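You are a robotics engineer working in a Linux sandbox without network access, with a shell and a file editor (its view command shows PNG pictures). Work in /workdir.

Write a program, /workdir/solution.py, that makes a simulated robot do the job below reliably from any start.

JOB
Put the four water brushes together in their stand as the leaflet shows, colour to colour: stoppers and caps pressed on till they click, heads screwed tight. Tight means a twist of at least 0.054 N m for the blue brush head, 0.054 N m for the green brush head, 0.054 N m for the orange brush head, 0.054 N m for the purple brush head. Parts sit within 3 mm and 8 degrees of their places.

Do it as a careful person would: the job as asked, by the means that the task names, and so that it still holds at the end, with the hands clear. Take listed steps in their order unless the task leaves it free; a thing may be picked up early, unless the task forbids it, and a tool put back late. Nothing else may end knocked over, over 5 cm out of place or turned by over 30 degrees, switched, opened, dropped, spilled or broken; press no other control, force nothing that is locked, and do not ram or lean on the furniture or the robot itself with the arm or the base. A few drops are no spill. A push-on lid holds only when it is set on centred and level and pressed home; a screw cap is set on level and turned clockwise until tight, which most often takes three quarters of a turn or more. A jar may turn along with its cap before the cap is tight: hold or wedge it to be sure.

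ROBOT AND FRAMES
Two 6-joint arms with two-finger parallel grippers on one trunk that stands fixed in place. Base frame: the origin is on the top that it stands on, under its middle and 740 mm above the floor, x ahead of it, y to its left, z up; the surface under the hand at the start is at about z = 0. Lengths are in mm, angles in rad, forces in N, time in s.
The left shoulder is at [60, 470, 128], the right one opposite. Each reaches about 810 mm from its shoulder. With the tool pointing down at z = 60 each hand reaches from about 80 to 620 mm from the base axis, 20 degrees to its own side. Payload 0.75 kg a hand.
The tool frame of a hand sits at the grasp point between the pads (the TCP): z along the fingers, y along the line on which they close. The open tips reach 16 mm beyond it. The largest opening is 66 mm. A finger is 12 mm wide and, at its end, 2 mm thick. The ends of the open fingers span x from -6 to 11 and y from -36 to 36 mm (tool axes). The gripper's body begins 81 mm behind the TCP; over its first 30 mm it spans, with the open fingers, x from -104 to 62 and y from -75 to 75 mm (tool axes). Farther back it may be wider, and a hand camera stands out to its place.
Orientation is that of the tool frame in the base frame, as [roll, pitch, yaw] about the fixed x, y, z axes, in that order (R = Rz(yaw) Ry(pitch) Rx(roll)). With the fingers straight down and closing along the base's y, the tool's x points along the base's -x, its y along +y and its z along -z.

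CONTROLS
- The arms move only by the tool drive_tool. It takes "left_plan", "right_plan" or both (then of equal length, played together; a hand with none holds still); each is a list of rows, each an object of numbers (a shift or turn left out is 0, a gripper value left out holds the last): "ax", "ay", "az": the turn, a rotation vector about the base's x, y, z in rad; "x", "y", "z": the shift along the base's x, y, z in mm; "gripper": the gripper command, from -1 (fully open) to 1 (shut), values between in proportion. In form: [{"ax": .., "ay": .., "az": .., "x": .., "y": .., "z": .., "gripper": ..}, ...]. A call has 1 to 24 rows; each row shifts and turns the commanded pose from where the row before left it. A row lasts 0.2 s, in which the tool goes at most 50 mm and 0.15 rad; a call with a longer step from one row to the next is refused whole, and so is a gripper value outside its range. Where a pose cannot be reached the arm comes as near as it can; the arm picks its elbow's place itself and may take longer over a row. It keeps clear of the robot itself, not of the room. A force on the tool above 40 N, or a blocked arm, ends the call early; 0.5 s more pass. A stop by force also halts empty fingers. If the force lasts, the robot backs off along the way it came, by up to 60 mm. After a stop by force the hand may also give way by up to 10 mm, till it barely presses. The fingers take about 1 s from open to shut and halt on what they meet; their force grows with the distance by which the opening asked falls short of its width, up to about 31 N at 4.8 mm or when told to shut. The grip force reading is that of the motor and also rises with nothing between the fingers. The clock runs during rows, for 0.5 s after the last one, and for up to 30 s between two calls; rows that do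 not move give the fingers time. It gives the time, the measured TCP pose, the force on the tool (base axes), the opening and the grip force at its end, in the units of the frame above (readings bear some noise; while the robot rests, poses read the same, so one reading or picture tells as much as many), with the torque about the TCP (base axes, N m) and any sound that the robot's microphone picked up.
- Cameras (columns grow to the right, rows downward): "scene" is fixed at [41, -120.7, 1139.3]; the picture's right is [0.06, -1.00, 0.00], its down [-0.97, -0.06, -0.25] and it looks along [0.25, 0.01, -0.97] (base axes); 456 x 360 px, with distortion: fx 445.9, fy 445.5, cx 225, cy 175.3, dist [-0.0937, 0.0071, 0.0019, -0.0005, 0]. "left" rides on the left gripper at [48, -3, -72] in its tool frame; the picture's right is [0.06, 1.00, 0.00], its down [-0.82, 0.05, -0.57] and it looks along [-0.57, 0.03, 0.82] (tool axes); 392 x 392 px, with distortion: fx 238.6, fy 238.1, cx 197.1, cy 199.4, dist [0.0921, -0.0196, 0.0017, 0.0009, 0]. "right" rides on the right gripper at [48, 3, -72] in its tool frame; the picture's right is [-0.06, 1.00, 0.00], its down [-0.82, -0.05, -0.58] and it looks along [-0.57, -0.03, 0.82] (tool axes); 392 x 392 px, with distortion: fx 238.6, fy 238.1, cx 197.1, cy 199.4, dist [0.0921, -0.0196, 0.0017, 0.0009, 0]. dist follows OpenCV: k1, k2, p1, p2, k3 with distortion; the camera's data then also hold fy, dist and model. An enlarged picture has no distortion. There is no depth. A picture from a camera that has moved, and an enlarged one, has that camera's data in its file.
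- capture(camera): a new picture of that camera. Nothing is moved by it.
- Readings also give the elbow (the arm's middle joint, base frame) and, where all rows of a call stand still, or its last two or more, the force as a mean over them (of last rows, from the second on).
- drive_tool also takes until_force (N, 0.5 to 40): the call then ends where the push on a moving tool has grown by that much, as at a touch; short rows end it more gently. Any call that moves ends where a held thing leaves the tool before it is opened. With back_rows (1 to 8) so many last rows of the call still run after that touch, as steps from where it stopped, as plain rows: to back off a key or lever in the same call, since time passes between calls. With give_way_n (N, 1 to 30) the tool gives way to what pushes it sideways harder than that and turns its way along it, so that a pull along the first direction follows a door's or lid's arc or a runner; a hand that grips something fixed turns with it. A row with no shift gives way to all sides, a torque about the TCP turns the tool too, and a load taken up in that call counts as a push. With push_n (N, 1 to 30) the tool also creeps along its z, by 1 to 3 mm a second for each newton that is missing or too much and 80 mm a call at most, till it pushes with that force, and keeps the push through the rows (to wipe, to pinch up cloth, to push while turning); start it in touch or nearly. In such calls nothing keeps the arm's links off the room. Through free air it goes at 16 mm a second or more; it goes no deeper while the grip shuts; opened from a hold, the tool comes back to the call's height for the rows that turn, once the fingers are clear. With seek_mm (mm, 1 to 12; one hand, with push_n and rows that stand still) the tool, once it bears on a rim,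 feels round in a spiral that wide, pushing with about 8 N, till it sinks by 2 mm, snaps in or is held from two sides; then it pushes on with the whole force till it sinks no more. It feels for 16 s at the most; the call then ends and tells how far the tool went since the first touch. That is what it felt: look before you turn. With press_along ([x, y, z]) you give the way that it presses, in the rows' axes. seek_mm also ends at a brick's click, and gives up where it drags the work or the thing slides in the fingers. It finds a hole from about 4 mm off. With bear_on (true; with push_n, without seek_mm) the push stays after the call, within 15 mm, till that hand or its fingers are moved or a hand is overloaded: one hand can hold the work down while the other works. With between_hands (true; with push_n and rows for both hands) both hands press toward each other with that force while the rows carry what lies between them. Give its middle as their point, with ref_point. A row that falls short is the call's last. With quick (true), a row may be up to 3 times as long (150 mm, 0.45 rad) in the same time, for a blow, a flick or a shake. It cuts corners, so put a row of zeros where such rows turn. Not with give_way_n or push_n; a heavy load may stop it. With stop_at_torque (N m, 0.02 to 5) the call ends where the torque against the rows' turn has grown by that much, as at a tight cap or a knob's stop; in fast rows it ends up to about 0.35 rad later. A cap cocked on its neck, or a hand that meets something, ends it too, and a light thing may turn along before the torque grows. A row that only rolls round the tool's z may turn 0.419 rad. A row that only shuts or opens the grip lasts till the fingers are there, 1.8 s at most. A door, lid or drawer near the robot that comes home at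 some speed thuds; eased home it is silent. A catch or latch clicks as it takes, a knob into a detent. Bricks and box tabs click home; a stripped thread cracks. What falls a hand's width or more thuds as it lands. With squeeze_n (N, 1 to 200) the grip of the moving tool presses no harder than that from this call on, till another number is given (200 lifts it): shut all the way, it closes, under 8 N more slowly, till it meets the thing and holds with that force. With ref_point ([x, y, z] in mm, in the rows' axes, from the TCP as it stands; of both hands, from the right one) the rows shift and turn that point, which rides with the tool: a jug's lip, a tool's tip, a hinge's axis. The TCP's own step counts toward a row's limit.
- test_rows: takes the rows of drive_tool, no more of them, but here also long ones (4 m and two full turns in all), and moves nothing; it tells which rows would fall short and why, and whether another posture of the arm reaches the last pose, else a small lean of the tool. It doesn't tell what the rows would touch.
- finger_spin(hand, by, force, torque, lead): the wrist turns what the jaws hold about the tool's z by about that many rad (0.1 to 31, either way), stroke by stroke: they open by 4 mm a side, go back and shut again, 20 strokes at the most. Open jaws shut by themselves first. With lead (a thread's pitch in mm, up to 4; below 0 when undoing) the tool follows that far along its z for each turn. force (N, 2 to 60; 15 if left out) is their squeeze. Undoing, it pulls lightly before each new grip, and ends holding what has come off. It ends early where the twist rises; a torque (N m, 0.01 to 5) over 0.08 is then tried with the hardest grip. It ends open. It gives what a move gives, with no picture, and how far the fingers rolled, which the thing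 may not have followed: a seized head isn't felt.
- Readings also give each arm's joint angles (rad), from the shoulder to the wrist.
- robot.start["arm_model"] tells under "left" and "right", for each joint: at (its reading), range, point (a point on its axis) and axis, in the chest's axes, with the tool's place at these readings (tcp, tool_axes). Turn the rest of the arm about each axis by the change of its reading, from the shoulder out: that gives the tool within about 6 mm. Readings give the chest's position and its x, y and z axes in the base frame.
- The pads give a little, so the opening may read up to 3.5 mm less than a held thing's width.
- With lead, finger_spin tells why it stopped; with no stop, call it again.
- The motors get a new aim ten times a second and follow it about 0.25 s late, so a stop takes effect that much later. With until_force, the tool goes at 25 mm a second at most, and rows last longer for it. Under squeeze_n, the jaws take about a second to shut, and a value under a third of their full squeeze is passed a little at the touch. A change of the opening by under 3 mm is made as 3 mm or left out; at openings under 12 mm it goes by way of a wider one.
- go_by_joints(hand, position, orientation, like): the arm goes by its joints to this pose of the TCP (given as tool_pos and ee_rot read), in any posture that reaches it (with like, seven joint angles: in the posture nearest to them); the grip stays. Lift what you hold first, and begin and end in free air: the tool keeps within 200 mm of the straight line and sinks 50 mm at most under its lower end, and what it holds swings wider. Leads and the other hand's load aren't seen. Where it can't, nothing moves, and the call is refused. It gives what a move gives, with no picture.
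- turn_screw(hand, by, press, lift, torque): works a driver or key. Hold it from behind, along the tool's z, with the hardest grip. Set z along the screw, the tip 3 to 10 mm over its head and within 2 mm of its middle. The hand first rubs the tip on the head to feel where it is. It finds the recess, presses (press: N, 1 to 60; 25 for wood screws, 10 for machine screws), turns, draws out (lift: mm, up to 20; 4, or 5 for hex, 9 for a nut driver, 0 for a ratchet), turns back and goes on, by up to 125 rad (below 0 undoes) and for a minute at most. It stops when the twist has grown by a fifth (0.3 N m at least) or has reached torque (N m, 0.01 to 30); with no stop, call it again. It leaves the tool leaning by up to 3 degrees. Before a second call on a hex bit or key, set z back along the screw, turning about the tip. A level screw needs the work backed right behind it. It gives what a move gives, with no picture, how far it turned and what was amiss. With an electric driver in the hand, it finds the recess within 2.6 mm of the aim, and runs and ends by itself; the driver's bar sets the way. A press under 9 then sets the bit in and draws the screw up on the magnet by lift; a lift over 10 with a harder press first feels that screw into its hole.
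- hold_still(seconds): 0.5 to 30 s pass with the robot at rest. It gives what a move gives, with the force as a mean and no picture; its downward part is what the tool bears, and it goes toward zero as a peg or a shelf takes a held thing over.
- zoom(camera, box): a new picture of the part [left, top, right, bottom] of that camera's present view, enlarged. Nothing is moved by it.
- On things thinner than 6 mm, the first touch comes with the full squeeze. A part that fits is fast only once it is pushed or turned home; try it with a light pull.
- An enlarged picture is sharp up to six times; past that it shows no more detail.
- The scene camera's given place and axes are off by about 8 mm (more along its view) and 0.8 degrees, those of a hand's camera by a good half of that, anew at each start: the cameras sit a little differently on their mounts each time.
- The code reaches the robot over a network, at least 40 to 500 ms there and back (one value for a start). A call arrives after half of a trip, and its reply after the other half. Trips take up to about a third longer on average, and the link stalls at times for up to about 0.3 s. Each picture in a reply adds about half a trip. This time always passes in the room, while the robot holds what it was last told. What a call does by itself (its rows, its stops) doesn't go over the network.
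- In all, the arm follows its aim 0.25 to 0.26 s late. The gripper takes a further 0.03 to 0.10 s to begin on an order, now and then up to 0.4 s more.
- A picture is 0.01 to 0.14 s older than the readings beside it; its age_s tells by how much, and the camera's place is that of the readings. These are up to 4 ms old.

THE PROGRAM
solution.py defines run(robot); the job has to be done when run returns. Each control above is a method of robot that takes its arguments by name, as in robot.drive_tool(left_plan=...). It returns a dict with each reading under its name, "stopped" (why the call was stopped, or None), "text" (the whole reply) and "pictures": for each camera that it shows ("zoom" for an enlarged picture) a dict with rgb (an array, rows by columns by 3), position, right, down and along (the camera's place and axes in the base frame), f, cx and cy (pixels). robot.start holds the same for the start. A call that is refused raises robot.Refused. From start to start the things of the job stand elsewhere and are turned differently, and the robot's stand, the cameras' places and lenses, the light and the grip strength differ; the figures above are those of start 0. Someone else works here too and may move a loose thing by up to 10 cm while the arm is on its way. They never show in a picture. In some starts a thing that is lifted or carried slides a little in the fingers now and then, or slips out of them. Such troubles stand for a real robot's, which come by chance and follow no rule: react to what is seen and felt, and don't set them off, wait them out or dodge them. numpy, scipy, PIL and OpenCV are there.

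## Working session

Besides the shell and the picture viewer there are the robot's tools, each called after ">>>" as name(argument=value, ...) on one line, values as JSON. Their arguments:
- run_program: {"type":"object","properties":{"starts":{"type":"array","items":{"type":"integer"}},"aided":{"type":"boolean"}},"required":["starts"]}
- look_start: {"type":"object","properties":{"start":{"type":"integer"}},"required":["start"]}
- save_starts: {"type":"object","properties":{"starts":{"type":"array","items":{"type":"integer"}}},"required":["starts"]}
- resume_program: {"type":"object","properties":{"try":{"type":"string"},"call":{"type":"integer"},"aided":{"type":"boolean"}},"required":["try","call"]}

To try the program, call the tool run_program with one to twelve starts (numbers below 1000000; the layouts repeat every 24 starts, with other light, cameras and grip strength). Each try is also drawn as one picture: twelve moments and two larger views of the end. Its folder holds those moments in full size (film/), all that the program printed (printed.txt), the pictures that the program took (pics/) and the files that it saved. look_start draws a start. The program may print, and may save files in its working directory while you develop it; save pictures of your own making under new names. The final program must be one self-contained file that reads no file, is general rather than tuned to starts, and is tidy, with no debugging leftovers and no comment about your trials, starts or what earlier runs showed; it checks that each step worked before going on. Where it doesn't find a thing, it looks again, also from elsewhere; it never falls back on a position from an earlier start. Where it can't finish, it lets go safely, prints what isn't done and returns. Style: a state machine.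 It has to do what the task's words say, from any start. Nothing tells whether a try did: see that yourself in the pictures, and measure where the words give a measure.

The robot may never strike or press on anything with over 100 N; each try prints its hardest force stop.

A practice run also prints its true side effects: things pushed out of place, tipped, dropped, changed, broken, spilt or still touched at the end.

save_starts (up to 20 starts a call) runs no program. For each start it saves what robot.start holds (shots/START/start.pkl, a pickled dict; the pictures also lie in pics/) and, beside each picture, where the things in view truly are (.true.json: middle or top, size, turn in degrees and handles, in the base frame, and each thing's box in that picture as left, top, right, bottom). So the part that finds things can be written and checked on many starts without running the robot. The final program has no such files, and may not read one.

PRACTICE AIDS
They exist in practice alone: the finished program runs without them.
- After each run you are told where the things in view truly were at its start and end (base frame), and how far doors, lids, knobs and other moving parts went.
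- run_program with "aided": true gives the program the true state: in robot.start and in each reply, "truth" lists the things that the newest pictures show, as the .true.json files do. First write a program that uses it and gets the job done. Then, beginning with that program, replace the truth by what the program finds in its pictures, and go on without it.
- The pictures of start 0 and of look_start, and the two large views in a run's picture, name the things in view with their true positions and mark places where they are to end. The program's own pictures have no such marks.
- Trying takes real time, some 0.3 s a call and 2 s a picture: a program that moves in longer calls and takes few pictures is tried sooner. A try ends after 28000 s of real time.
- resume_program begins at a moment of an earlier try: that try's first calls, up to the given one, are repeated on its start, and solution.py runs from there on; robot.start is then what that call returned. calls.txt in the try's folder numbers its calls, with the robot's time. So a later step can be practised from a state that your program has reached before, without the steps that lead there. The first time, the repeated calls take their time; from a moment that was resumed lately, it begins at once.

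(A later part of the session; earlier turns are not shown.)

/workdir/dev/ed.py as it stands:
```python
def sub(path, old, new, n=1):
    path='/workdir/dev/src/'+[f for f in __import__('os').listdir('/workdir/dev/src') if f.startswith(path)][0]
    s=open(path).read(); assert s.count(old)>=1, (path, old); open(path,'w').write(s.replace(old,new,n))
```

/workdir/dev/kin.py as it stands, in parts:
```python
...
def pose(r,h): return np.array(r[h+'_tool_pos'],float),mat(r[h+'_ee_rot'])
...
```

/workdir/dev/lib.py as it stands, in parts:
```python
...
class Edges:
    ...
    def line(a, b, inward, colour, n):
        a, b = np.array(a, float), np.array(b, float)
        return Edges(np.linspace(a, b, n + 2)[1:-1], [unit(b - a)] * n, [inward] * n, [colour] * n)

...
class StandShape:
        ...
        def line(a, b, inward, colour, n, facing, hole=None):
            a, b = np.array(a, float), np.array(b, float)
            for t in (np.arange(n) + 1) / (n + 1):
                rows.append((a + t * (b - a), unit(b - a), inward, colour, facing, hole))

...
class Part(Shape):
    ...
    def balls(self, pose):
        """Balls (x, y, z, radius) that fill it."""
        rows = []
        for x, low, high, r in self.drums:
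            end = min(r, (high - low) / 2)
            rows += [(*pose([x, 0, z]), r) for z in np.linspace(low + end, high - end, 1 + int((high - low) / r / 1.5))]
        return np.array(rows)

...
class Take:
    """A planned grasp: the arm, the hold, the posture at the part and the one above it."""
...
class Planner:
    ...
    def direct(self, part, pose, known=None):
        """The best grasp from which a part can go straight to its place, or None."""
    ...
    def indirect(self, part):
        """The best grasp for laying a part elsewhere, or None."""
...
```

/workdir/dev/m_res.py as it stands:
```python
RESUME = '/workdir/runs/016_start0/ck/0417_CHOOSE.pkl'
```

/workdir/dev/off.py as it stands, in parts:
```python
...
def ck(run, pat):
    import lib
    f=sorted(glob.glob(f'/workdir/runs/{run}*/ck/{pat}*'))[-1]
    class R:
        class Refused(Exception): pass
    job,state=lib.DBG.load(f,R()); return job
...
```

```bash
cd /workdir && cat dev/src/g_plans.py dev/src/y_debug.py dev/rs.sh dev/lg.sh dev/build.py
```

```text
# ---------------------------------------------------------------- planning how to hold and set a part

PAD_MIDDLE = 2.5
HOVER = 45.0
DROP = 4.0


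class Hold:
    """A way of holding a part.

    height: where on the part the pads are. tilt: by how much the fingers point down when the part is upright.
    side: 1 with the camera below the fingers then, -1 with the camera above.
    """
    HEIGHTS = {"barrel": (50, 62, 74), "stopper": (16,), "head": (15, 20), "cap": (28, 37)}
    TILTS = ((1, 30, 0.0), (1, 22, 0.3), (1, 12, 0.9), (1, 2, 1.6), (-1, 44, 1.2), (-1, 30, 1.8), (-1, 15, 2.4),
             (1, -15, 3.0), (-1, -15, 3.0), (1, 60, 1.0), (1, 90, 1.2))

    def __init__(self, part, height, tilt, side, cost):
        self.part, self.height, self.tilt, self.side, self.cost = part, height, tilt, side, cost

    @classmethod
    def all_for(cls, part):
        holds = [cls(part, height, rad(tilt), side, cost + 0.4 * k)
                 for k, height in enumerate(cls.HEIGHTS[part.kind]) for side, tilt, cost in cls.TILTS]
        return sorted(holds, key=lambda hold: hold.cost)

    def grip(self, depth):
        """The part's pose in the tool frame, with the pads' middle at a depth along the fingers."""
        up = np.array([-self.side * np.cos(self.tilt), 0, -np.sin(self.tilt)])
        return Pose(frame_along(up, Y), np.array([PAD_MIDDLE, 0, depth]) - self.height * up)


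class Take:
    """A planned grasp: the arm, the hold, the posture at the part and the one above it."""

    def __init__(self, arm, hold, pose, grip, opening, posture, above, cost):
        self.arm, self.hold, self.pose, self.grip, self.opening = arm, hold, pose, grip, opening
        self.posture, self.above, self.cost = posture, above, cost


def spun(pose, angle):
    return Pose(pose.R @ rot_z(angle), pose.p)


def awkwardness(arm, q):
    """A cost for postures in which the arm moves badly: wrist or elbow straight, joints near their ends."""
    return (4 * max(0, 0.55 - abs(q[4])) + 3 * max(0, 0.8 - q[2]) + 3 * max(0, 0.35 - arm.chain.room(q))
            + 0.1 * abs(q[3]) + 0.3 * (q[4] < 0))


def postures_with_lift(arm, tool, lift):
    """Pairs of postures at a pose and a shift away from it, between which the arm can glide."""
    for q in arm.chain.postures(tool, 0.12):
        away = arm.chain.nearest(tool.shifted(lift), q)
        if away is not None and arm.chain.room(away) > 0.08 and away[2] > 0.36:
            if min(abs(q[4]), abs(away[4])) > 0.22 and np.abs(away - q).max() < 0.6:
                yield q, away


class Planner:
    def __init__(self, world):
        self.world = world

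    def spins(self, part, pose, hold):
        """Turns about the part's axis from which the fingers may come, each with a cost."""
        if abs(pose.axis[2]) > 0.75:
            return [(a, 0.0) for a in rad(np.arange(0, 360, 180 if part.kind == "barrel" else 30))]
        if part.kind == "barrel":
            return [(0.0, 0.0), (np.pi, 0.0)]
        level = np.arctan2(-pose.R[2, 0], pose.R[2, 1])
        return [(level + half + rad(lean), abs(lean) / 25) for lean in (0, 12, -12, 24, -24) for half in (0, np.pi)]

    def takes(self, arm, hold, pose):
        """The ways in which an arm can grasp a part that has a pose."""
        world, part = self.world, hold.part
        loose = world.loose()
        support = world.floor + world.level_at(pose(hold.height * Z))
        found = []
        for spin, cost in self.spins(part, pose, hold):
            tool = spun(pose, spin) * hold.grip(0).inverse()
            if tool.axis[2] > -0.6:
                continue
            for opening, cramp in ((2 * part.radius + 9, 0.0), (2 * part.radius + 4.5, 0.6)):
                tips = tool([(x, y * (opening / 2 + 1), 16) for x in (-1.5, 6.5) for y in (1, -1)])
                depth = max(6.0, (support + 1.3 - tips[:, 2].min()) / -tool.axis[2])
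                if depth > 13.6:
                    continue
                at = tool.shifted(-depth * tool.axis)
                for q, above in postures_with_lift(arm, at, HOVER * Z):
                    if world.clearance(arm, q, opening, [part, "arms", *loose], False) < 0.2:
                        continue
                    gap = world.clearance(arm, q, opening, [part, "arms", "table", "board"], False)
                    if gap > -3 and world.clearance(arm, above, opening, [part, "arms"], False) > 12:
                        total = hold.cost + cost + cramp + awkwardness(arm, q) + 0.25 * max(0, 3 - gap) + 2.5 * max(0, -gap)
                        found.append(Take(arm, hold, spun(pose, spin), hold.grip(depth), opening, q, above, total))
            if found and min(take.cost for take in found) < hold.cost + cost + 0.5:
                break
        return sorted(found, key=lambda take: take.cost)

    def settings(self, arm, part, grip):
        """(cost, posture at the seat, posture above it) for setting a held part in its place."""
        world, found = self.world, []
        seat = world.seat(part)
        opening = 2 * part.radius + 8
        skip = [part, "arms", *world.below(part)]
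        for angle in rad(np.arange(0, 360, 180 if part.kind == "barrel" else 15)):
            tool = spun(seat, angle) * grip.inverse()
            rest = DROP * (part.kind == "barrel")
            for q, above in postures_with_lift(arm, tool.shifted(rest * Z), (ENTRY[part.kind] - rest + 35) * Z):
                found.append((awkwardness(arm, q) + awkwardness(arm, above), q, above))
        clear = []
        for cost, q, above in sorted(found, key=lambda item: item[0]):
            if clear and cost > clear[0][0]:
                break
            gap = world.clearance(arm, q, opening, skip, False)
            if gap > 2 and world.clearance(arm, above, opening, skip, False) > 12:
                clear = sorted(clear + [(cost + 0.08 * max(0, 12 - gap), q, above)], key=lambda item: item[0])
        return clear

    def direct(self, part, pose, known=None):
        """The best grasp from which a part can go straight to its place, or None."""
        known = {} if known is None else known
        best, least = None, np.inf
        for k, hold in enumerate(Hold.all_for(part)):
            for arm in self.world.arms:
                if hold.cost >= least or hold.tilt < 0:
                    continue
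                if (k, arm) not in known:
                    known[k, arm] = min([s[0] for s in self.settings(arm, part, hold.grip(11))], default=np.inf)
                if hold.cost + known[k, arm] < least:
                    for take in self.takes(arm, hold, pose)[:1]:
                        if take.cost + known[k, arm] < least:
                            best, least = take, take.cost + known[k, arm]
        if best:
            best.total = least
        return best

    def from_above(self, part, point, lift, leans):
        """(arm, posture, posture above) for bringing the tool down along a set part's axis, the best first.

        point: the point of the tool that is to meet the part. The last joint is left at its middle.
        """
        found = []
        for arm, lean in itertools.product(self.world.arms, rad(leans)):
            target = part.pose(point[0] * Z)
            outward = unit((target - arm.chain.shoulder) * [1, 1, 0])
            R = frame_along(np.tan(lean) * outward - part.pose.axis, -outward)
            tool = Pose(R, target - R @ point[1])
            for q in arm.chain.postures(tool, 0.12):
                for slant in (0, 0.1, 0.2):
                    back = np.tan(lean + slant) * outward
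                    above = arm.chain.nearest(Pose(frame_along(back - Z, -outward), tool.p + lift * Z), q)
                    if above is not None and above[2] > 0.36:
                        found.append((awkwardness(arm, q) + 12 * lean + 3 * slant, arm, q, above))
                        break
        return [item[1:] for item in sorted(found, key=lambda item: item[0])]

    def sweep(self, arm, q, part):
        """The widest clear range of the last joint round a head, as turns about the tool's z."""
        angles, skip = np.linspace(-2.6, 2.6, 27), ["arms", part, *self.world.below(part)]
        clear = [self.world.clearance(arm, np.r_[q[:5], a * arm.chain.sign[5]], 28, skip) > -4 for a in angles]
        runs = [[a for a, _ in run] for free, run in itertools.groupby(zip(angles, clear), lambda item: item[1]) if free]
        best = max(runs, key=len, default=[0.0])
        return best[0], best[-1]

    def free_spots(self, part, near):
        """Places on the table with room for a part, the nearest first."""
        spots = np.array(list(itertools.product(np.arange(130, 500, 30.0), np.arange(-420, 361, 30.0), [8.0])))
        room = self.world.distance(spots, None, [part, "table", "arms"])
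        cost = norm(spots - near, axis=1) / 150 + np.maximum(0, 110 - room) / 25 + np.abs(spots[:, 0] - 300) / 120
        order = np.argsort(cost)
        return spots[order[room[order] > part.length / 2 + 18]]

    def laying(self, arm, part, grip, spot, yaw):
        """(pose, posture, posture above) for laying a held part down, or None."""
        pose = part.lying(spot, yaw)
        tool = min((spun(pose, a) * grip.inverse() for a in (0, np.pi)), key=lambda tool: tool.axis[2])
        balls = arm.hand_balls(2 * part.radius + 8)
        lowest = min(np.vstack(part.corners(tool * grip))[:, 2].min(), (tool(balls[:, :3])[:, 2] - balls[:, 3]).min())
        if np.vstack(part.corners(tool * grip))[:, 2].min() - lowest > 6:
            return None
        tool = tool.shifted((0.8 - lowest) * Z)
        for q, above in postures_with_lift(arm, tool, HOVER * Z):
            if awkwardness(arm, q) < 1.5 and self.world.clearance(arm, q, 2 * part.radius + 8, [part, "arms", "table"], False) > 8:
                return tool * grip, q, above
        return None

    def aside(self, arm, part, grip, near, known):
        """Where to lay a held part so that it can then go straight to its place, or None."""
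        best, least = None, np.inf
        for count, spot in enumerate(self.free_spots(part, near)[:120]):
            for yaw in rad(np.arange(0, 360, 45)):
                laying = self.laying(arm, part, grip, spot, yaw)
                take = laying and self.direct(part, part.lying(spot, yaw), known)
                if take and take.total < least:
                    best, least = laying, take.total
            if least < 2 + 0.1 * count:
                break
        return best

    def indirect(self, part):
        """The best grasp for laying a part elsewhere, or None."""
        takes, known = [], {}
        for hold in Hold.all_for(part):
            for arm in self.world.arms:
                for take in self.takes(arm, hold, part.pose)[:1]:
                    take.cost += 2 * abs(hold.tilt - 0.2) - hold.cost + abs(hold.height - part.middle) / 25
                    takes.append(take)
        for take in sorted(takes, key=lambda take: take.cost)[:5]:
            if self.aside(take.arm, part, take.grip, part.centre(), known):
                return take
        return None


ENTRY = {"barrel": 30.0, "stopper": 9.0, "head": 21.0, "cap": 37.0}  # how far a part goes in from first overlap


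class Debug:
    def __init__(self):
        self.n = 0; self.truth = {}; self.time = 0; self.calls = 0; self.tag = ''; self.t0 = time.time(); self.moves = []; self.miss = []
    def say(self, *a):
        with np.printoptions(precision=2, suppress=True, linewidth=200):
            print(f"[{self.time:.0f}s c{self.calls} v{self.n}]", *[f'{x:.2f}' if isinstance(x, float) else x for x in a], flush=True, file=open('log.txt', 'a'))
    def take(self, reply):
        if getattr(self, 'pending', None):
            arm, *rest = self.pending; self.pending = None
            pickle.dump((arm.side, arm.command.copy(), *rest), open('trace.pkl', 'ab'))
        self.calls += 1
        for t in reply.get('truth') or []: self.truth[t['name']] = t
    def view(self, view, picture, reply):
        self.take(reply); self.n += 1; view.n = self.n
        os.makedirs('v', exist_ok=True)
        pickle.dump(dict(picture={k: picture[k] for k in picture.keys()}, side=view.arm.side, motor=view.motor, opening=view.arm.opening, camera=(view.camera.R, view.camera.p),
                         tool=(view.tool.R, view.tool.p), truth=reply.get('truth'), tag=self.tag, time=self.time, errors=view.arm.errors.copy()), open(f'v/{self.n:04d}.pkl', 'wb'))
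    def call(self, arm, name, arguments, reply):
        self.take(reply); self.time = reply['time']
        self.pending = (arm, name, arm.motor.copy(), arm.force.copy(), np.array(reply[arm.side + '_moment']), self.tag, self.calls)
        extra = [l for l in reply['text'].split('\n') if not l.startswith(('left_', 'right_', 'chest', 'time', 'truth', 'right joints', 'left joints'))]
        if extra: self.say('   reply', name, arm.side, extra, reply['stopped'])
    def dump(self, name, obj):
        pickle.dump(obj, open(name + '.pkl', 'wb'))
    def versus(self, part, pose):
        t = self.truth.get(part.colour + (' ' if part.kind == 'stopper' else ' brush ') + part.kind)
        return part.ends(pose).mean(0) - t['centre'] if t else part.ends(pose).mean(0)
    def state(self, job, state):
        self.tag = f"{state.name} {job.part.name if job.part else ''}"
        self.say('==', self.tag, f'(real {time.time() - self.t0:.0f} cpu {time.process_time():.0f})')
        os.makedirs('ck', exist_ok=True)
        class P(pickle.Pickler):
            def persistent_id(_, o):
                if o is job.robot: return 'robot'
                if isinstance(o, type) and globals().get(o.__name__) is o: return o.__name__
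        for v in job.views: v.maps = {}
        P(open(f'ck/{self.calls:04d}_{state.name}.pkl', 'wb')).dump((job, state.name, self.calls, self.n, self.time, self.truth))
        if self.stop and self.stop(job, state): raise StopIteration
    @staticmethod
    def load(path, robot=None):
        class U(pickle.Unpickler):
            def persistent_load(_, name): return robot if name == 'robot' else globals()[name]
        job, state, DBG.calls, DBG.n, DBG.time, DBG.truth = U(open(path, 'rb')).load()
        w = job.world; filled = w.stand_shape.filled; w.stand_shape = StandShape(); w.stand_shape.filled = filled; w.board_shape = BoardShape()
        for p in w.parts.values():
            new = Part(p.kind, p.colour)
            for k, v in vars(new).items():
                if k not in vars(p) or k in ('pieces', 'seams', 'drums', 'length', 'radius', 'middle'): setattr(p, k, v)
        for a in w.arms: a.ball_cache = {}
        return job, State[state]
    def launch(self, robot):
        self.stop = globals().get('STOP')
        if 'RESUME' in globals(): job, state = self.load(RESUME, robot)
        else: job, state = Job(robot), State.CALIBRATE
        try: globals().get('MAIN', Job.run)(job, state)
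        except StopIteration: pass
        except Exception:
            import traceback; self.say('CRASH', traceback.format_exc()); raise
DBG = Debug()
#!/bin/bash
# rs.sh run call-prefix [extra main files]
f=$(ls /workdir/runs/$1*/ck/$2* | head -1); echo "RESUME = '$f'" > /workdir/dev/m_res.py; shift; shift
cd /workdir/dev; python3 build.py m_res.py "$@"; echo $f
#!/bin/bash
# lg.sh run [from-pattern]
f=$(ls -d /workdir/runs/$1* | head -1)
grep -v "== \(CHOOSE\|RELEASE\|INSERT\|CHECK\|PRESS\|RECOVER\|TAKE\|LINE\)" $f/log.txt | sed -e 's/^\[[0-9]*s c[0-9]* \(v[0-9]*\)\]/\1/' -e 's/  */ /g' -e 's/ (real.*//' | cut -c1-${W:-190}
import glob,sys,os
final='final' in sys.argv; main=[a for a in sys.argv[1:] if a.endswith('.py')]
fs=sorted(glob.glob('/workdir/dev/src/*.py'))
if final: fs=[f for f in fs if 'y_debug' not in f]
s=''.join(open(f).read() for f in fs)+''.join('\n\n'+open(f).read() for f in main)
if final: s=''.join(l for l in s.splitlines(True) if '#DBG' not in l)
open('/workdir/dev/lib.py' if 'lib' in sys.argv else '/workdir/solution.py','w').write(s)
compile(s,'solution.py','exec')
```

```bash
cd /workdir && cat dev/src/h_eyes.py dev/off.py dev/sh.py dev/ed.py
```

```text
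# ---------------------------------------------------------------- finding and measuring things

class Eyes:
    """Takes pictures with the hand cameras and keeps the world up to date with them."""
    STAND_LOOKS = ((0, 75, 260, 0), (45, 50, 220, 0), (-45, 50, 220, 0), (0, 40, 190, 0), (0, 70, 220, 90),
                   (30, 80, 220, 180), (-30, 70, 220, -90), (-20, 55, 230, 150), (20, 35, 240, 30))

    def __init__(self, world):
        self.world = world
        self.calibration = Calibration(world)
        self.leads = []

    def look_down(self, arm, target, distance, margin, directions=None):
        """A picture of a point's surroundings from above."""
        arm.visit(arm.look_postures(target, distance, directions or downward(0.6), 0.42))
        return arm.look(None if margin is None else target[None], margin)

    # -- the stand

    def spot_stand(self, arm):
        """A view that shows the stand, and its fit there."""
        world = self.world
        spots = [world.stand([0, 0, 46])] if world.stand else []
        for spot in spots + [np.array([x, y, 46.0]) for y in (0, 150, -150, 300, -300) for x in (280, 400, 180)]:
            try:
                view = self.look_down(arm, spot, 340, None)
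            except Trouble:
                continue
            fit = fit_stand(view, world.stand_shape, world.stand)
            if fit:
                return view, fit
        raise Trouble("the stand is not to be seen")

    def stand_postures(self, arm, azimuth, dip, distance, roll):
        """Clear postures in which the camera looks at the stand about as asked (in degrees), best first."""
        target, found = self.world.stand([0, -4, 40]), []
        radial = np.arctan2(*(target - arm.chain.shoulder)[1::-1])
        for a, d, r in itertools.product((0, -15, 15), (0, -8, 8), (0, -25, 25)):
            R = pointing(radial + rad(azimuth + a), rad(dip + d), rad(roll + r))
            tool = Pose(R @ rot_z(np.pi / 2) @ rot_x(-0.35), target - distance * R[:, 2]) * arm.camera_mount().inverse()
            found += [(abs(a) + abs(d) + abs(r) + 10 * arm.effort(q), q) for q in arm.chain.postures(tool, 0.15)]
        for _, q in sorted(found, key=lambda item: item[0]):
            if self.world.clearance(arm, q) > 20:
                yield q

    def calibrate(self, arm):
        """Looks at the stand from many sides and fits the arm's errors to what it sees."""
        world, count = self.world, 0
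        if world.stand is None:
            self.calibration.add(*self.spot_stand(arm))
            self.calibration.solve()
        for look in self.STAND_LOOKS:
            try:
                arm.visit(self.stand_postures(arm, *look))
            except Trouble:
                continue
            view = arm.look()
            fit = fit_stand(view, world.stand_shape, world.stand)
            if fit:
                self.calibration.add(view, fit)
                misfits = self.calibration.solve()
                count += 1
        if count < 5:
            raise Trouble("too few sightings of the stand")
        DBG.say("calibrated", arm.side, count, misfits, arm.errors * 1000, world.stand.p, np.degrees(yaw_of(world.stand)))  #DBG

    def locate_stand(self):
        """Finds the stand anew; the parts that stand in it go with it."""
        world = self.world
        arm = world.nearest_arm(world.stand.p)
        arm = arm.other if arm.load else arm
        views = []
        view, fit = self.spot_stand(arm)
        world.move_stand(flat_pose(*view.on_level(view.project(fit.pose(46 * Z)), 46)[:2], yaw_of(fit.pose)))

    # -- loose parts

    def survey(self, offset=(0, 0, 0)):
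        """Pictures of all the table."""
        views = []
        for arm, rows in zip(self.world.arms, ((290, 110), (-80, -260, -440))):
            for k, y in enumerate(rows):
                for x in (170, 335, 490)[::1 if k % 2 else -1]:
                    try:
                        views.append(self.look_down(arm, np.array([x, y, 10.0]) + offset, 340, 135))
                    except Trouble:
                        continue
        return views

    def note(self, views):
        """Brings the loose parts up to date; patches of colour that are not understood become leads."""
        world, sightings, fresh = self.world, [], []
        views = [world.table_view(view) for view in views]
        for view, colour in itertools.product(views, COLOURS):
            parts = [part for part in world.parts.values() if part.colour == colour and not (part.placed or part.holder)]
            if parts:
                sightings += [(fit.share * in_sight, part, world.rested(part, fit.pose, view.camera.p))
                              for part, fit, in_sight in spot_parts(view, parts, world.level_at)]

        def there(others, part, pose, within):
            middle = part.centre(pose)[None]
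            return [other for other in others if other.colour == part.colour and other.distance(middle)[0] < within]

        for part in world.loose():
            if any(view.sees(np.vstack(part.corners())[None]).all() for view in views):
                if not any(there([part], seen, pose, 12) for _, seen, pose in sightings):
                    DBG.say("gone:", part.name)  #DBG
                    part.pose = None
        for score, part, pose in sorted(sightings, key=lambda sighting: -sighting[0]):
            if score > 0.5 and part not in fresh and not there(fresh, part, pose, 2):
                for other in there(world.loose(), part, pose, -1):
                    other.pose = None
                part.pose = pose
                fresh.append(part)
            elif not there(world.loose(), part, pose, 8):
                self.leads.append((part.colour, part.centre(pose)))
        DBG.say("noted", [p.name for p in fresh] if len(fresh) < 6 else len(fresh), "unknown", [p.name for p in world.parts.values() if p.where() is None], "leads", len(self.leads))  #DBG

    def search(self, part, near):
        """Looks for a part near a point, then wherever its colour was seen, then all over the table."""
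        world = self.world

        def follow_leads():
            for _ in range(8):
                points = [point for colour, point in self.leads if colour == part.colour]
                if part.pose is not None or not points:
                    break
                point = points[-1]
                self.glance(point, 220, 70)
                self.leads = [lead for lead in self.leads if lead[0] != part.colour or norm(lead[1] - point) > 30]

        if near is not None:
            self.glance(near * [1, 1, 0], 340, 150)
        follow_leads()
        if part.pose is None:
            self.note(self.survey(np.array([-35, 70, 0]) * (-1) ** part.failures))
            follow_leads()
        if part.pose is None:
            raise Trouble(f"the {part.name} is not to be seen")

    def glance(self, point, distance, margin):
        """Notes what lies round a point, if an arm can look there."""
        try:
            self.note([self.look_down(self.world.nearest_arm(point), point, distance, margin)])
        except Trouble:
            pass

    def inspect(self, part):
        """Measures a loose part and its neighbours in two close views, which it returns."""
        world = self.world
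        arm, margin, distance = world.nearest_arm(part.centre()), part.length / 2 + 28, 155 + 0.8 * part.length
        for _ in range(3):
            target = part.ends().mean(0)
            first = self.look_down(arm, target, distance, margin)
            self.note([first])
            if part.pose is None:
                raise Trouble(f"the {part.name} is not where it was")
            if norm(part.ends().mean(0) - target) < 22:
                break
        target = part.ends().mean(0)
        ways = [(way, cost + 0.5 * abs(way @ part.pose.axis)) for way, cost in downward(0.8, 0.5)
                if angle_between(way, target - first.camera.p) > 0.45]
        views = [first, self.look_down(arm, target, distance, margin, ways)]
        near = [other for other in world.loose() if other is part or other.distance(target[None])[0] < margin]
        for other in sorted(near, key=lambda other: other is part):
            fit = measure_part(other, [world.view_of(view, other.centre(), [other]) for view in views], world.level_at)
            DBG.say("measured", other.name, fit.share, fit.count, DBG.versus(other, fit.pose), fit.pose.axis)  #DBG
            if fit.share > 0.55 and fit.count > 30:
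                other.pose = fit.pose
            elif other is part:
                self.leads.append((part.colour, target))
                part.pose = None
                raise Trouble(f"the {part.name} does not look right")
        height = world.height_of(part, part.pose)
        DBG.say("height", height)  #DBG
        if abs(height) < 6:
            for other in near:
                other.pose = other.pose.shifted(-height * Z)
        return views

    def aim_at(self, arm, part, views):
        """A loose part's pose as the arm sees it from just above, with the help of earlier views."""
        view = arm.look(part.ends(), 14)
        views = [self.world.view_of(view, part.centre(), [part]) for view in views + [view]]
        start = fit_pose(part, views[:-1], part.pose, (4, 4, 4, 0.05, 0.05, 0.01), (3, 2, 1)).pose
        spread = np.diag([4.0, 4.0, 0.7]) ** 2
        spread = np.block([[start.R.T @ spread @ start.R, np.zeros((3, 3))], [np.zeros((3, 3)), 0.01 ** 2 * np.eye(3)]])
        fit = fit_pose(part, views[-1:], start, spread, (6, 4, 3, 2, 1, 1))
        DBG.say("aimed", part.name, fit.share, fit.count, fit.pose.p - start.p, start.p - part.pose.p)  #DBG
        if fit.share < 0.5 or fit.count < 20:
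            raise Trouble(f"the {part.name} has moved")
        return fit.pose

    # -- parts at the stand

    def watch(self, arm, part, away_from):
        """Brings an arm to where it sees a part's place from the side, at an angle to another line of sight."""
        world = self.world
        target = world.seat(part)((ENTRY[part.kind] + 35 * (part.kind == "barrel")) * Z)
        others = [other for other in world.known() if other.placed and other.colour != part.colour]
        azimuth, found = np.arctan2(away_from[1], away_from[0]), []
        for angle, dip in itertools.product((-150, -130, -110, -90, -70, -50, 50, 70, 90, 110, 130, 150), (12, 25, 40)):
            way = pointing(azimuth + rad(angle), rad(dip))[:, 2]
            line = target - np.outer(np.arange(20, 200, 8), way)
            hidden = any(other.distance(line).min() < 12 for other in others)
            found.append((way, 3 * hidden + (abs(abs(angle) - 100) / 35) ** 2 + abs(dip - 15) / 25))
        arm.set_opening(66)
        arm.travel(itertools.chain.from_iterable(
            itertools.islice(arm.look_postures(target, distance, found, 0.25, gap=18), 2) for distance in (190, 250, 320)))

    def two_sides(self, part):
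        """Views of a set part from two sides."""
        arm, views = self.world.nearest_arm(part.pose.p), []
        arm.other.park()
        sight = np.cross(Z, part.pose.p - arm.chain.shoulder)
        for _ in range(2):
            self.watch(arm, part, sight)
            views += self.side_views(part, [arm])
            sight = part.pose.p - views[0].camera.p
        return views

    def side_views(self, part, arms):
        """Views of a part and its place."""
        seat = self.world.seat(part)
        points = np.vstack([part.ends(part.where() or seat), seat(-22 * Z * (part.kind != "barrel") + 15 * Z * (part.kind == "barrel"))])
        return [arm.look(points, 20 if part.kind == "barrel" else 12) for arm in arms]

    def measure_place(self, part, views):
        """Brings the stand, or the brush on which a part is to go, up to date."""
        world = self.world
        below = world.below(part)
        target = world.seat(part)(ENTRY[part.kind] * Z)
        views = [world.view_of(view, target, below) for view in views]
        if not below:
            fit = fit_pose(world.stand_shape, views, world.stand, (2, 2, 0.5, 0.002, 0.002, 0.01), (4, 3, 2, 1))
            DBG.say("stand", fit.share, fit.count, world.stand.step_to(fit.pose) * [1, 1, 1, 57, 57, 57])  #DBG
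            if fit.share < 0.5:
                raise Trouble("the stand has moved")
            return fit.pose * Pose(p=world.stand.local(world.hole(part.colour).p))
        barrel = below[0]
        fit = fit_pose(world.stack(below), views, barrel.pose, BRUSH_SPREAD, (4, 3, 2, 1, 0.7))
        DBG.say("stack", fit.share, fit.count, world.hole(part.colour).step_to(fit.pose) * [1, 1, 1, 57, 57, 57])  #DBG
        if fit.share < 0.5:
            raise Trouble("the stand has moved")
        world.move_brush(part.colour, fit.pose)
        return world.seat(part)

    def measure_grip(self, part, views, wide):
        """Brings the pose of a held part in the fingers up to date."""
        views = [self.world.view_of(view, part.centre(part.where()), [part]) for view in views]
        hand, centre = part.holder.tool(), part.grip.local([PAD_MIDDLE, 0, 10])[2] * Z
        lever = np.eye(6)
        lever[:3, 3:] = np.cross(centre, np.eye(3)).T
        spread = lever @ np.diag([3, 2, 3, 0.04, 0.15, 0.02]) ** 2 @ lever.T
        fit = fit_pose(part, views, part.where(), spread, (6, 4, 3, 2, 1, 0.7) if wide else (2, 1, 0.7))
        DBG.say("grip", fit.share, fit.count, part.where().step_to(fit.pose) * [1, 1, 1, 57, 57, 57], "at", (hand.inverse() * fit.pose)(centre))  #DBG
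        if fit.share < 0.5:
            raise Trouble(f"the {part.name} is not seen in the fingers")
        part.grip = hand.inverse() * fit.pose

    def measure_seating(self, part, views):
        """A set part's pose, or None if it is not near its place."""
        world = self.world
        seat = world.seat(part)
        views = [world.view_of(view, part.centre(seat), [part]) for view in views]
        shape = Shape(part.colour, part.pieces, part.seams, StandShape.TOP + 2)
        fits = [fit_pose(shape, views, seat.shifted(rise * Z), (2, 2, 5, 0.06, 0.06, 0.03), (3, 2, 1, 0.7)) for rise in (0, 4, 8, 13)]
        fit = max(fits, key=lambda fit: fit.share)
        DBG.say("seating", part.name, fit.share, fit.count, seat.step_to(fit.pose) * [1, 1, 1, 57, 57, 57])  #DBG
        return fit.pose if fit.share > 0.5 else None


BRUSH_SPREAD = (1.5, 1.5, 1.5, 0.02, 0.02, 0.04)
"""offline helpers"""
import sys, glob, pickle, os
sys.path.insert(0,'/workdir/dev')
from lib import *
def load_view(path):
    d=pickle.load(open(path,'rb'))
    v=View(d['picture'],Pose(*d['camera']),Pose(*d['tool']),d['opening']); v.d=d; v.motor=d['motor']; v.side=d['side']; v.tag=d['tag']; v.path=path
    return v
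def run_views(run,tag=None):
    vs=[load_view(p) for p in sorted(glob.glob(f'/workdir/runs/{run}/v/*.pkl'))]
    return [v for v in vs if tag is None or v.tag==tag]
def montage(ims,cols,path,size=None):
    ims=[np.clip(i,0,255).astype(np.uint8) for i in ims]
    if size: ims=[cv2.resize(i,(size,size*i.shape[0]//i.shape[1]),interpolation=cv2.INTER_AREA if size<i.shape[1] else cv2.INTER_CUBIC) for i in ims]
    h=max(i.shape[0] for i in ims); w=max(i.shape[1] for i in ims); rows=(len(ims)+cols-1)//cols
    out=np.zeros((rows*h,cols*w,3),np.uint8)
    for k,i in enumerate(ims):
        if i.ndim==2: i=np.dstack([i]*3)
        out[k//cols*h:k//cols*h+i.shape[0],k%cols*w:k%cols*w+i.shape[1]]=i
    cv2.imwrite(path,out[...,::-1])
def draw_edges(im,view,shape,pose,col=(255,0,0),k=1):
    e=shape.edges(view,pose)
    if len(e.points)==0: return im
    for p in view.project(pose(e.points)):
        if np.abs(p).max()<5000: cv2.circle(im,tuple(((p+0.5)*k*16-8).round().astype(int)),12,col,-1,cv2.LINE_AA,4)
    return im
def img(view,k=1):
    im=np.clip(view.rgb,0,255).astype(np.uint8).copy()
    return cv2.resize(im,None,fx=k,fy=k,interpolation=cv2.INTER_CUBIC) if k!=1 else im
RUNS=['009_start0','009_start1']+[f'010_start{s}' for s in (2,5,9,13,18,21,22,23)]
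class FakeRobot:
    def __init__(s,n): s.start=pickle.load(open(f'/workdir/shots/{n%24}/start.pkl','rb'))
def offline(run):
    n=int(run.split('start')[1]); w=World(); rb=FakeRobot(n); w.arms=[Arm(rb,s,w) for s in('left','right')]
    return w
def reposed(v,w):
    arm=w.arms[v.side=='right']; tool=arm.chain.forward(arm.true_angles(v.motor))
    u=View(v.d['picture'],tool*arm.camera_mount(),tool,v.d['opening']); u.arm=arm; u.motor=v.motor; u.d=v.d; u.side=v.side; u.tag=v.tag; u.path=v.path
    return u
def calibrated(run):
    w=offline(run); c=pickle.load(open('/workdir/dev/cal2.pkl','rb'))[run]
    for a,e in zip(w.arms,c['errors']): a.errors=e
    w.stand=Pose(*c['stand']); w.truth=pickle.load(open(f'/workdir/runs/{run}/cal.pkl','rb'))['truth']
    return w
def ck(run, pat):
    import lib
    f=sorted(glob.glob(f'/workdir/runs/{run}*/ck/{pat}*'))[-1]
    class R:
        class Refused(Exception): pass
    job,state=lib.DBG.load(f,R()); return job
def rundir(run): return os.path.basename(sorted(glob.glob(f'/workdir/runs/{run}*'))[0])
def V(run,n):
    v=load_view(f'/workdir/runs/{rundir(run)}/v/{n:04d}.pkl'); return v
def show(run,ns,cols=4,size=392,path='/workdir/my/m.png'):
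    ims=[]
    for n in ns:
        v=V(run,n); im=img(v); cv2.putText(im,f'{n} {v.side[0]} {v.tag}',(3,14),0,0.45,(255,255,255),1); ims.append(im)
    montage(ims,min(cols,len(ims)),path,size)
def trace(run):
    f=open(f'/workdir/runs/{rundir(run)}/trace.pkl','rb'); out=[]
    while True:
        try: out.append(pickle.load(f))
        except EOFError: return out
from off import *
ns=[]
for a in sys.argv[2:]:
    if '-' in a: x,y=a.split('-'); ns+=range(int(x),int(y)+1)
    else: ns.append(int(a))
show(sys.argv[1],ns,4 if len(ns)>6 or len(ns)==4 else 3,392 if len(ns)<=8 else 300)
def sub(path, old, new, n=1):
    path='/workdir/dev/src/'+[f for f in __import__('os').listdir('/workdir/dev/src') if f.startswith(path)][0]
    s=open(path).read(); assert s.count(old)>=1, (path, old); open(path,'w').write(s.replace(old,new,n))
```

```bash
cd /workdir/dev && W=260 ./lg.sh 022 | tail -50; ls ../runs/022_start0/ck | tail -30
```

```text
v139 reply drive_tool left ['stopped in row 3 (left hand): the torque grew by the amount asked; the commanded pose is now the measured one'] stopped in row 3 (left hand): the torque grew by the amount asked; the commanded pose is now the measured one
v139 twist 0.24 stopped in row 3 (left hand): the torque grew by the amount asked; the commanded pose is now the measured one [0.16, 0.18, -0.09] 18.50 [ 0.55 0.28 22.03]
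v141 stack 0.97 62 [ 0.57 -0.18 0.26 -0.22 -0.06 1.29]
v141 seating orange head 0.87 131 [ 0.04 0.06 0.38 0.62 -0.06 0.16]
v141 truth [2.27 0.43 0.64]
v141 == INSPECT purple head
v142 noted ['purple head'] unknown [] leads 9
v143 measured purple head 0.96 208 [-3.28 -0.25 -1.36] [-0.92 -0.36 -0.16]
v143 height -1.80
v143 plan right 1 12.00 15 28.50 1.93 2.25 [ 2.5 0. 13.34] [-0.51 -0.18 2.69 0.74 0.88 1.71]
v144 aimed purple head 0.93 62 [ 0.07 -0.41 0.19] [-0.02 0. -1.73]
v144 reply drive_tool right ["right hand out of reach, approached as far as the arm can: row 1 (row 1: the arm would meet the robot's body; short by 5.0 mm and 0.017 rad)"] None
v144 shut 0.00 24.20 [ 2.89 -0.96 -23.4 ] [ 2.18 -1. 2.31]
v144 TROUBLE: the fingers missed the purple head
v144 == INSPECT purple head
v145 noted ['purple head'] unknown [] leads 9
v146 measured purple head 0.91 203 [-3.5 -0.53 -1.77] [-0.92 -0.36 -0.16]
v146 height -2.20
v146 plan right 1 12.00 15 28.50 1.93 2.25 [ 2.5 0. 13.33] [-0.52 -0.18 2.69 0.74 0.88 1.71]
v147 aimed purple head 0.93 62 [ 0.01 -0.01 0.32] [-0.01 -0. -2.2 ]
v147 reply drive_tool right ["right hand out of reach, approached as far as the arm can: row 1 (row 1: the arm would meet the robot's body; short by 4.0 mm and 0.0 rad)"] None
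v147 shut 0.00 24.40 [ 0.76 -1.35 -23.97] [ 1.84 -2.25 2.54]
v147 TROUBLE: the fingers missed the purple head
v147 == INSPECT purple head
v148 noted ['purple head'] unknown [] leads 9
v149 measured purple head 0.85 190 [-3.46 -0.44 -1.09] [-0.92 -0.36 -0.16]
v149 height -1.52
v149 plan right 1 12.00 15 28.50 1.93 2.25 [ 2.5 0. 13.34] [-0.51 -0.18 2.69 0.74 0.88 1.71]
v150 aimed purple head 0.96 64 [ 0.44 -0.26 0.14] [ 0.03 -0.01 -1.57]
v150 reply drive_tool right ["right hand out of reach, approached as far as the arm can: row 1 (row 1: the arm would meet the robot's body; short by 5.0 mm and 0.0 rad)"] None
v150 shut 0.00 24.30 [ 1.62 -1.5 -22.53] [ 1.49 -1.19 1.61]
v150 TROUBLE: the fingers missed the purple head
v150 == INSPECT purple head
v151 noted ['purple head'] unknown [] leads 9
v152 measured purple head 0.88 197 [-3.5 -0.56 -1.6 ] [-0.92 -0.36 -0.16]
v152 height -2.02
v152 plan right 1 12.00 15 28.50 1.93 2.25 [ 2.5 0. 13.32] [-0.52 -0.18 2.69 0.74 0.88 1.71]
v153 aimed purple head 0.93 63 [ 0.39 -0.18 0.35] [-0.05 -0.02 -2.01]
v153 reply drive_tool right ["right hand out of reach, approached as far as the arm can: row 1 (row 1: the arm would meet the robot's body; short by 6.0 mm and 0.0 rad)"] None
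v153 shut 0.00 23.90 [ 1.53 -0.94 -23.51] [-0.52 -0.53 3.43]
v153 TROUBLE: the fingers missed the purple head
v153 == INSPECT purple head
v154 noted ['purple head'] unknown [] leads 9
v155 measured purple head 0.80 180 [-3.49 -0.68 -1.47] [-0.92 -0.36 -0.16]
v155 height -1.86
v155 plan right 1 12.00 15 28.50 1.93 2.25 [ 2.5 0. 13.3] [-0.52 -0.18 2.7 0.74 0.88 1.7 ]
v156 aimed purple head 0.95 63 [0.48 0.06 0.3 ] [ 0.05 -0.01 -1.87]
v156 reply drive_tool right ["right hand out of reach, approached as far as the arm can: row 1 (row 1: the arm would meet the robot's body; short by 5.0 mm and 0.0 rad)"] None
v156 shut 0.00 24.50 [ 2.03 -3.05 -23.75] [ 2.84 -2.49 1.66]
v156 TROUBLE: the fingers missed the purple head
0614_CHOOSE.pkl
0614_INSPECT.pkl
0621_TAKE.pkl
0630_LINE_UP.pkl
0640_INSERT.pkl
0643_RELEASE.pkl
0647_CHECK.pkl
0647_SCREW.pkl
0686_CHECK.pkl
0693_CHOOSE.pkl
0693_INSPECT.pkl
0700_TAKE.pkl
0710_CHOOSE.pkl
0710_INSPECT.pkl
0710_RECOVER.pkl
0716_TAKE.pkl
0726_CHOOSE.pkl
0726_INSPECT.pkl
0726_RECOVER.pkl
0732_TAKE.pkl
0742_CHOOSE.pkl
0742_INSPECT.pkl
0742_RECOVER.pkl
0748_TAKE.pkl
0758_CHOOSE.pkl
0758_INSPECT.pkl
0758_RECOVER.pkl
0764_TAKE.pkl
0774_CHOOSE.pkl
0774_RECOVER.pkl
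```

```bash
cd /workdir/dev && grep -n "real" ../runs/022_start0/log.txt | tail -2; cat > /tmp/e1.py <<'EOF'
from ed import sub
sub('f_', '''        self.sounds += "".join(line for line in reply["text"].splitlines() if line.startswith("heard"))
''', '''        lines = reply["text"].splitlines()
        self.sounds += "".join(line for line in lines if line.startswith("heard"))
        reply["stopped"] = reply["stopped"] or next((line for line in lines if "out of reach" in line), None)
''')
sub('e_', '''        return float(min(gaps.min(), (own - [62, 36] - balls[:, 3:]).min()))''',
 '''        return float(min(gaps.min(), (own - [88, 40] - balls[:, 3:]).min()))''')
sub('d_', '''        self.failures = 0
''', '''        self.failures = 0
        self.tried = []
''')
sub('g_', '''                        found.append(Take(''', '''                        total += 2.5 * sum(other is arm and np.abs(before - q).max() < 0.2 for other, before in part.tried)
                        found.append(Take(''')
sub('z_', '''        part.pose = plan.pose
''', '''        part.pose = plan.pose
        part.tried.append((arm, plan.posture))
''')
EOF
python3 /tmp/e1.py 2>&1 || PYTHONPATH=. python3 /tmp/e1.py; python3 build.py lib; cat > t1.py <<'EOF'
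from off import *
job=ck('022','0700_TAKE'); w=job.world; part=job.part
print(part.name, part.pose.p)
p=job.planner.direct(part,part.pose)
print(p and (p.arm.side,p.hold.side,np.degrees(p.hold.tilt),p.hold.height,p.opening,p.cost,p.total,p.posture))
p=job.planner.indirect(part)
print(p and (p.arm.side,p.hold.side,np.degrees(p.hold.tilt),p.hold.height,p.opening,p.cost,p.posture))
EOF
python3 t1.py
```

```text
197:[1384s c774 v156] == RECOVER purple head (real 692 cpu 10)
198:[1384s c774 v156] == CHOOSE purple head (real 692 cpu 10)
Traceback (most recent call last):
  File "/tmp/e1.py", line 1, in <module>
    from ed import sub
ModuleNotFoundError: No module named 'ed'
purple head [ 271.65605448 -446.841994     13.41753232]
('right', -1, np.float64(14.999999999999998), 15, 28.5, np.float64(3.069685644226942), np.float64(3.372388343620657), array([-0.36436103, -0.34530972,  2.79459831,  0.75960715,  0.6581953 ,
       -1.33301395]))
('right', -1, np.float64(14.999999999999998), 15, 28.5, np.float64(0.7932844198252407), array([-0.36436103, -0.34530972,  2.79459831,  0.75960715,  0.6581953 ,
       -1.33301395]))
```

```bash
cd /workdir/dev && cat m_stop.py m_x.py | head -30; ./rs.sh 022 0693_CHOOSE
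```

```text
STOP = lambda job, state: job.part is not None and job.part.kind == 'head' and job.part.colour == 'green' or job.setbacks > 2
def MAIN(job, state):
    for c in COLOURS:
        p = job.world.parts['stopper', c]
        p.done = p.fastened = c in ('green', 'orange')
    DBG.stop = lambda job, state: job.setbacks > 4
    job.views = []
    job.run(state)
/workdir/runs/022_start0/ck/0693_CHOOSE.pkl
```

>>> resume_program(try="022_start0", call=693, aided=true)

```text
start 0: the program ran to its end; ended at 1693 s after 236 calls; force stops 0; side effects: none; picture: runs/023_start0/film.png
truly, at the start (base frame, mm): brush stand middle [312.0, 25.0, 23.0], turned -1.0 degrees; blue brush barrel middle [282.0, 168.0, 8.0], turned -90.0 degrees; green brush barrel middle [208.0, 265.0, 8.0], turned -130.0 degrees; orange brush barrel middle [345.0, 106.0, 8.0], turned -97.0 degrees; purple brush barrel middle [426.0, 211.0, 8.0], turned -68.0 degrees; blue stopper middle [200.0, -68.0, 6.0], turned 142.0 degrees; blue brush head middle [338.0, -76.0, 10.0], turned -114.0 degrees; blue brush cap middle [307.0, -162.0, 9.0], turned 107.0 degrees; green stopper middle [202.0, -127.0, 6.0], turned -152.0 degrees; green brush head middle [448.0, -136.0, 10.0], turned -72.0 degrees; green brush cap middle [288.0, -86.0, 9.0], turned -83.0 degrees; orange stopper middle [437.0, -189.0, 6.0], turned 47.0 degrees; orange brush head middle [397.0, -500.0, 8.0], turned -40.0 degrees; orange brush cap middle [348.0, -195.0, 9.0], turned -43.0 degrees; purple stopper middle [362.0, -472.0, 6.0], turned -12.0 degrees; purple brush head middle [246.0, -458.0, 8.0], turned -108.0 degrees
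truly, at the end (base frame, mm): brush stand middle [312.0, 26.0, 23.0], turned -1.0 degrees; blue brush barrel middle [221.0, 32.0, 65.0], turned 176.0 degrees; green brush barrel middle [282.0, 30.0, 65.0], turned 175.0 degrees; orange brush barrel middle [342.0, 29.0, 65.0], turned 176.0 degrees; purple brush barrel middle [402.0, 28.0, 65.0], turned 176.0 degrees; blue brush head middle [221.0, 32.0, 129.0], turned -154.0 degrees; blue brush cap middle [221.0, 32.0, 150.0], turned -146.0 degrees; green brush head middle [282.0, 30.0, 131.0], turned -77.0 degrees; green brush cap middle [282.0, 30.0, 150.0], turned -55.0 degrees; orange stopper middle [342.0, 29.0, 113.0], turned -64.0 degrees; orange brush head middle [342.0, 29.0, 132.0], turned -87.0 degrees; orange brush cap middle [342.0, 29.0, 150.0], turned -86.0 degrees; purple stopper middle [402.0, 28.0, 113.0], turned -77.0 degrees; purple brush head middle [402.0, 28.0, 133.0], turned -79.0 degrees; purple brush cap middle [402.0, 28.0, 150.0], turned -77.0 degrees; pocket brush middle [317.0, 502.0, 15.0], turned -90.0 degrees
All four brushes are put together.
```

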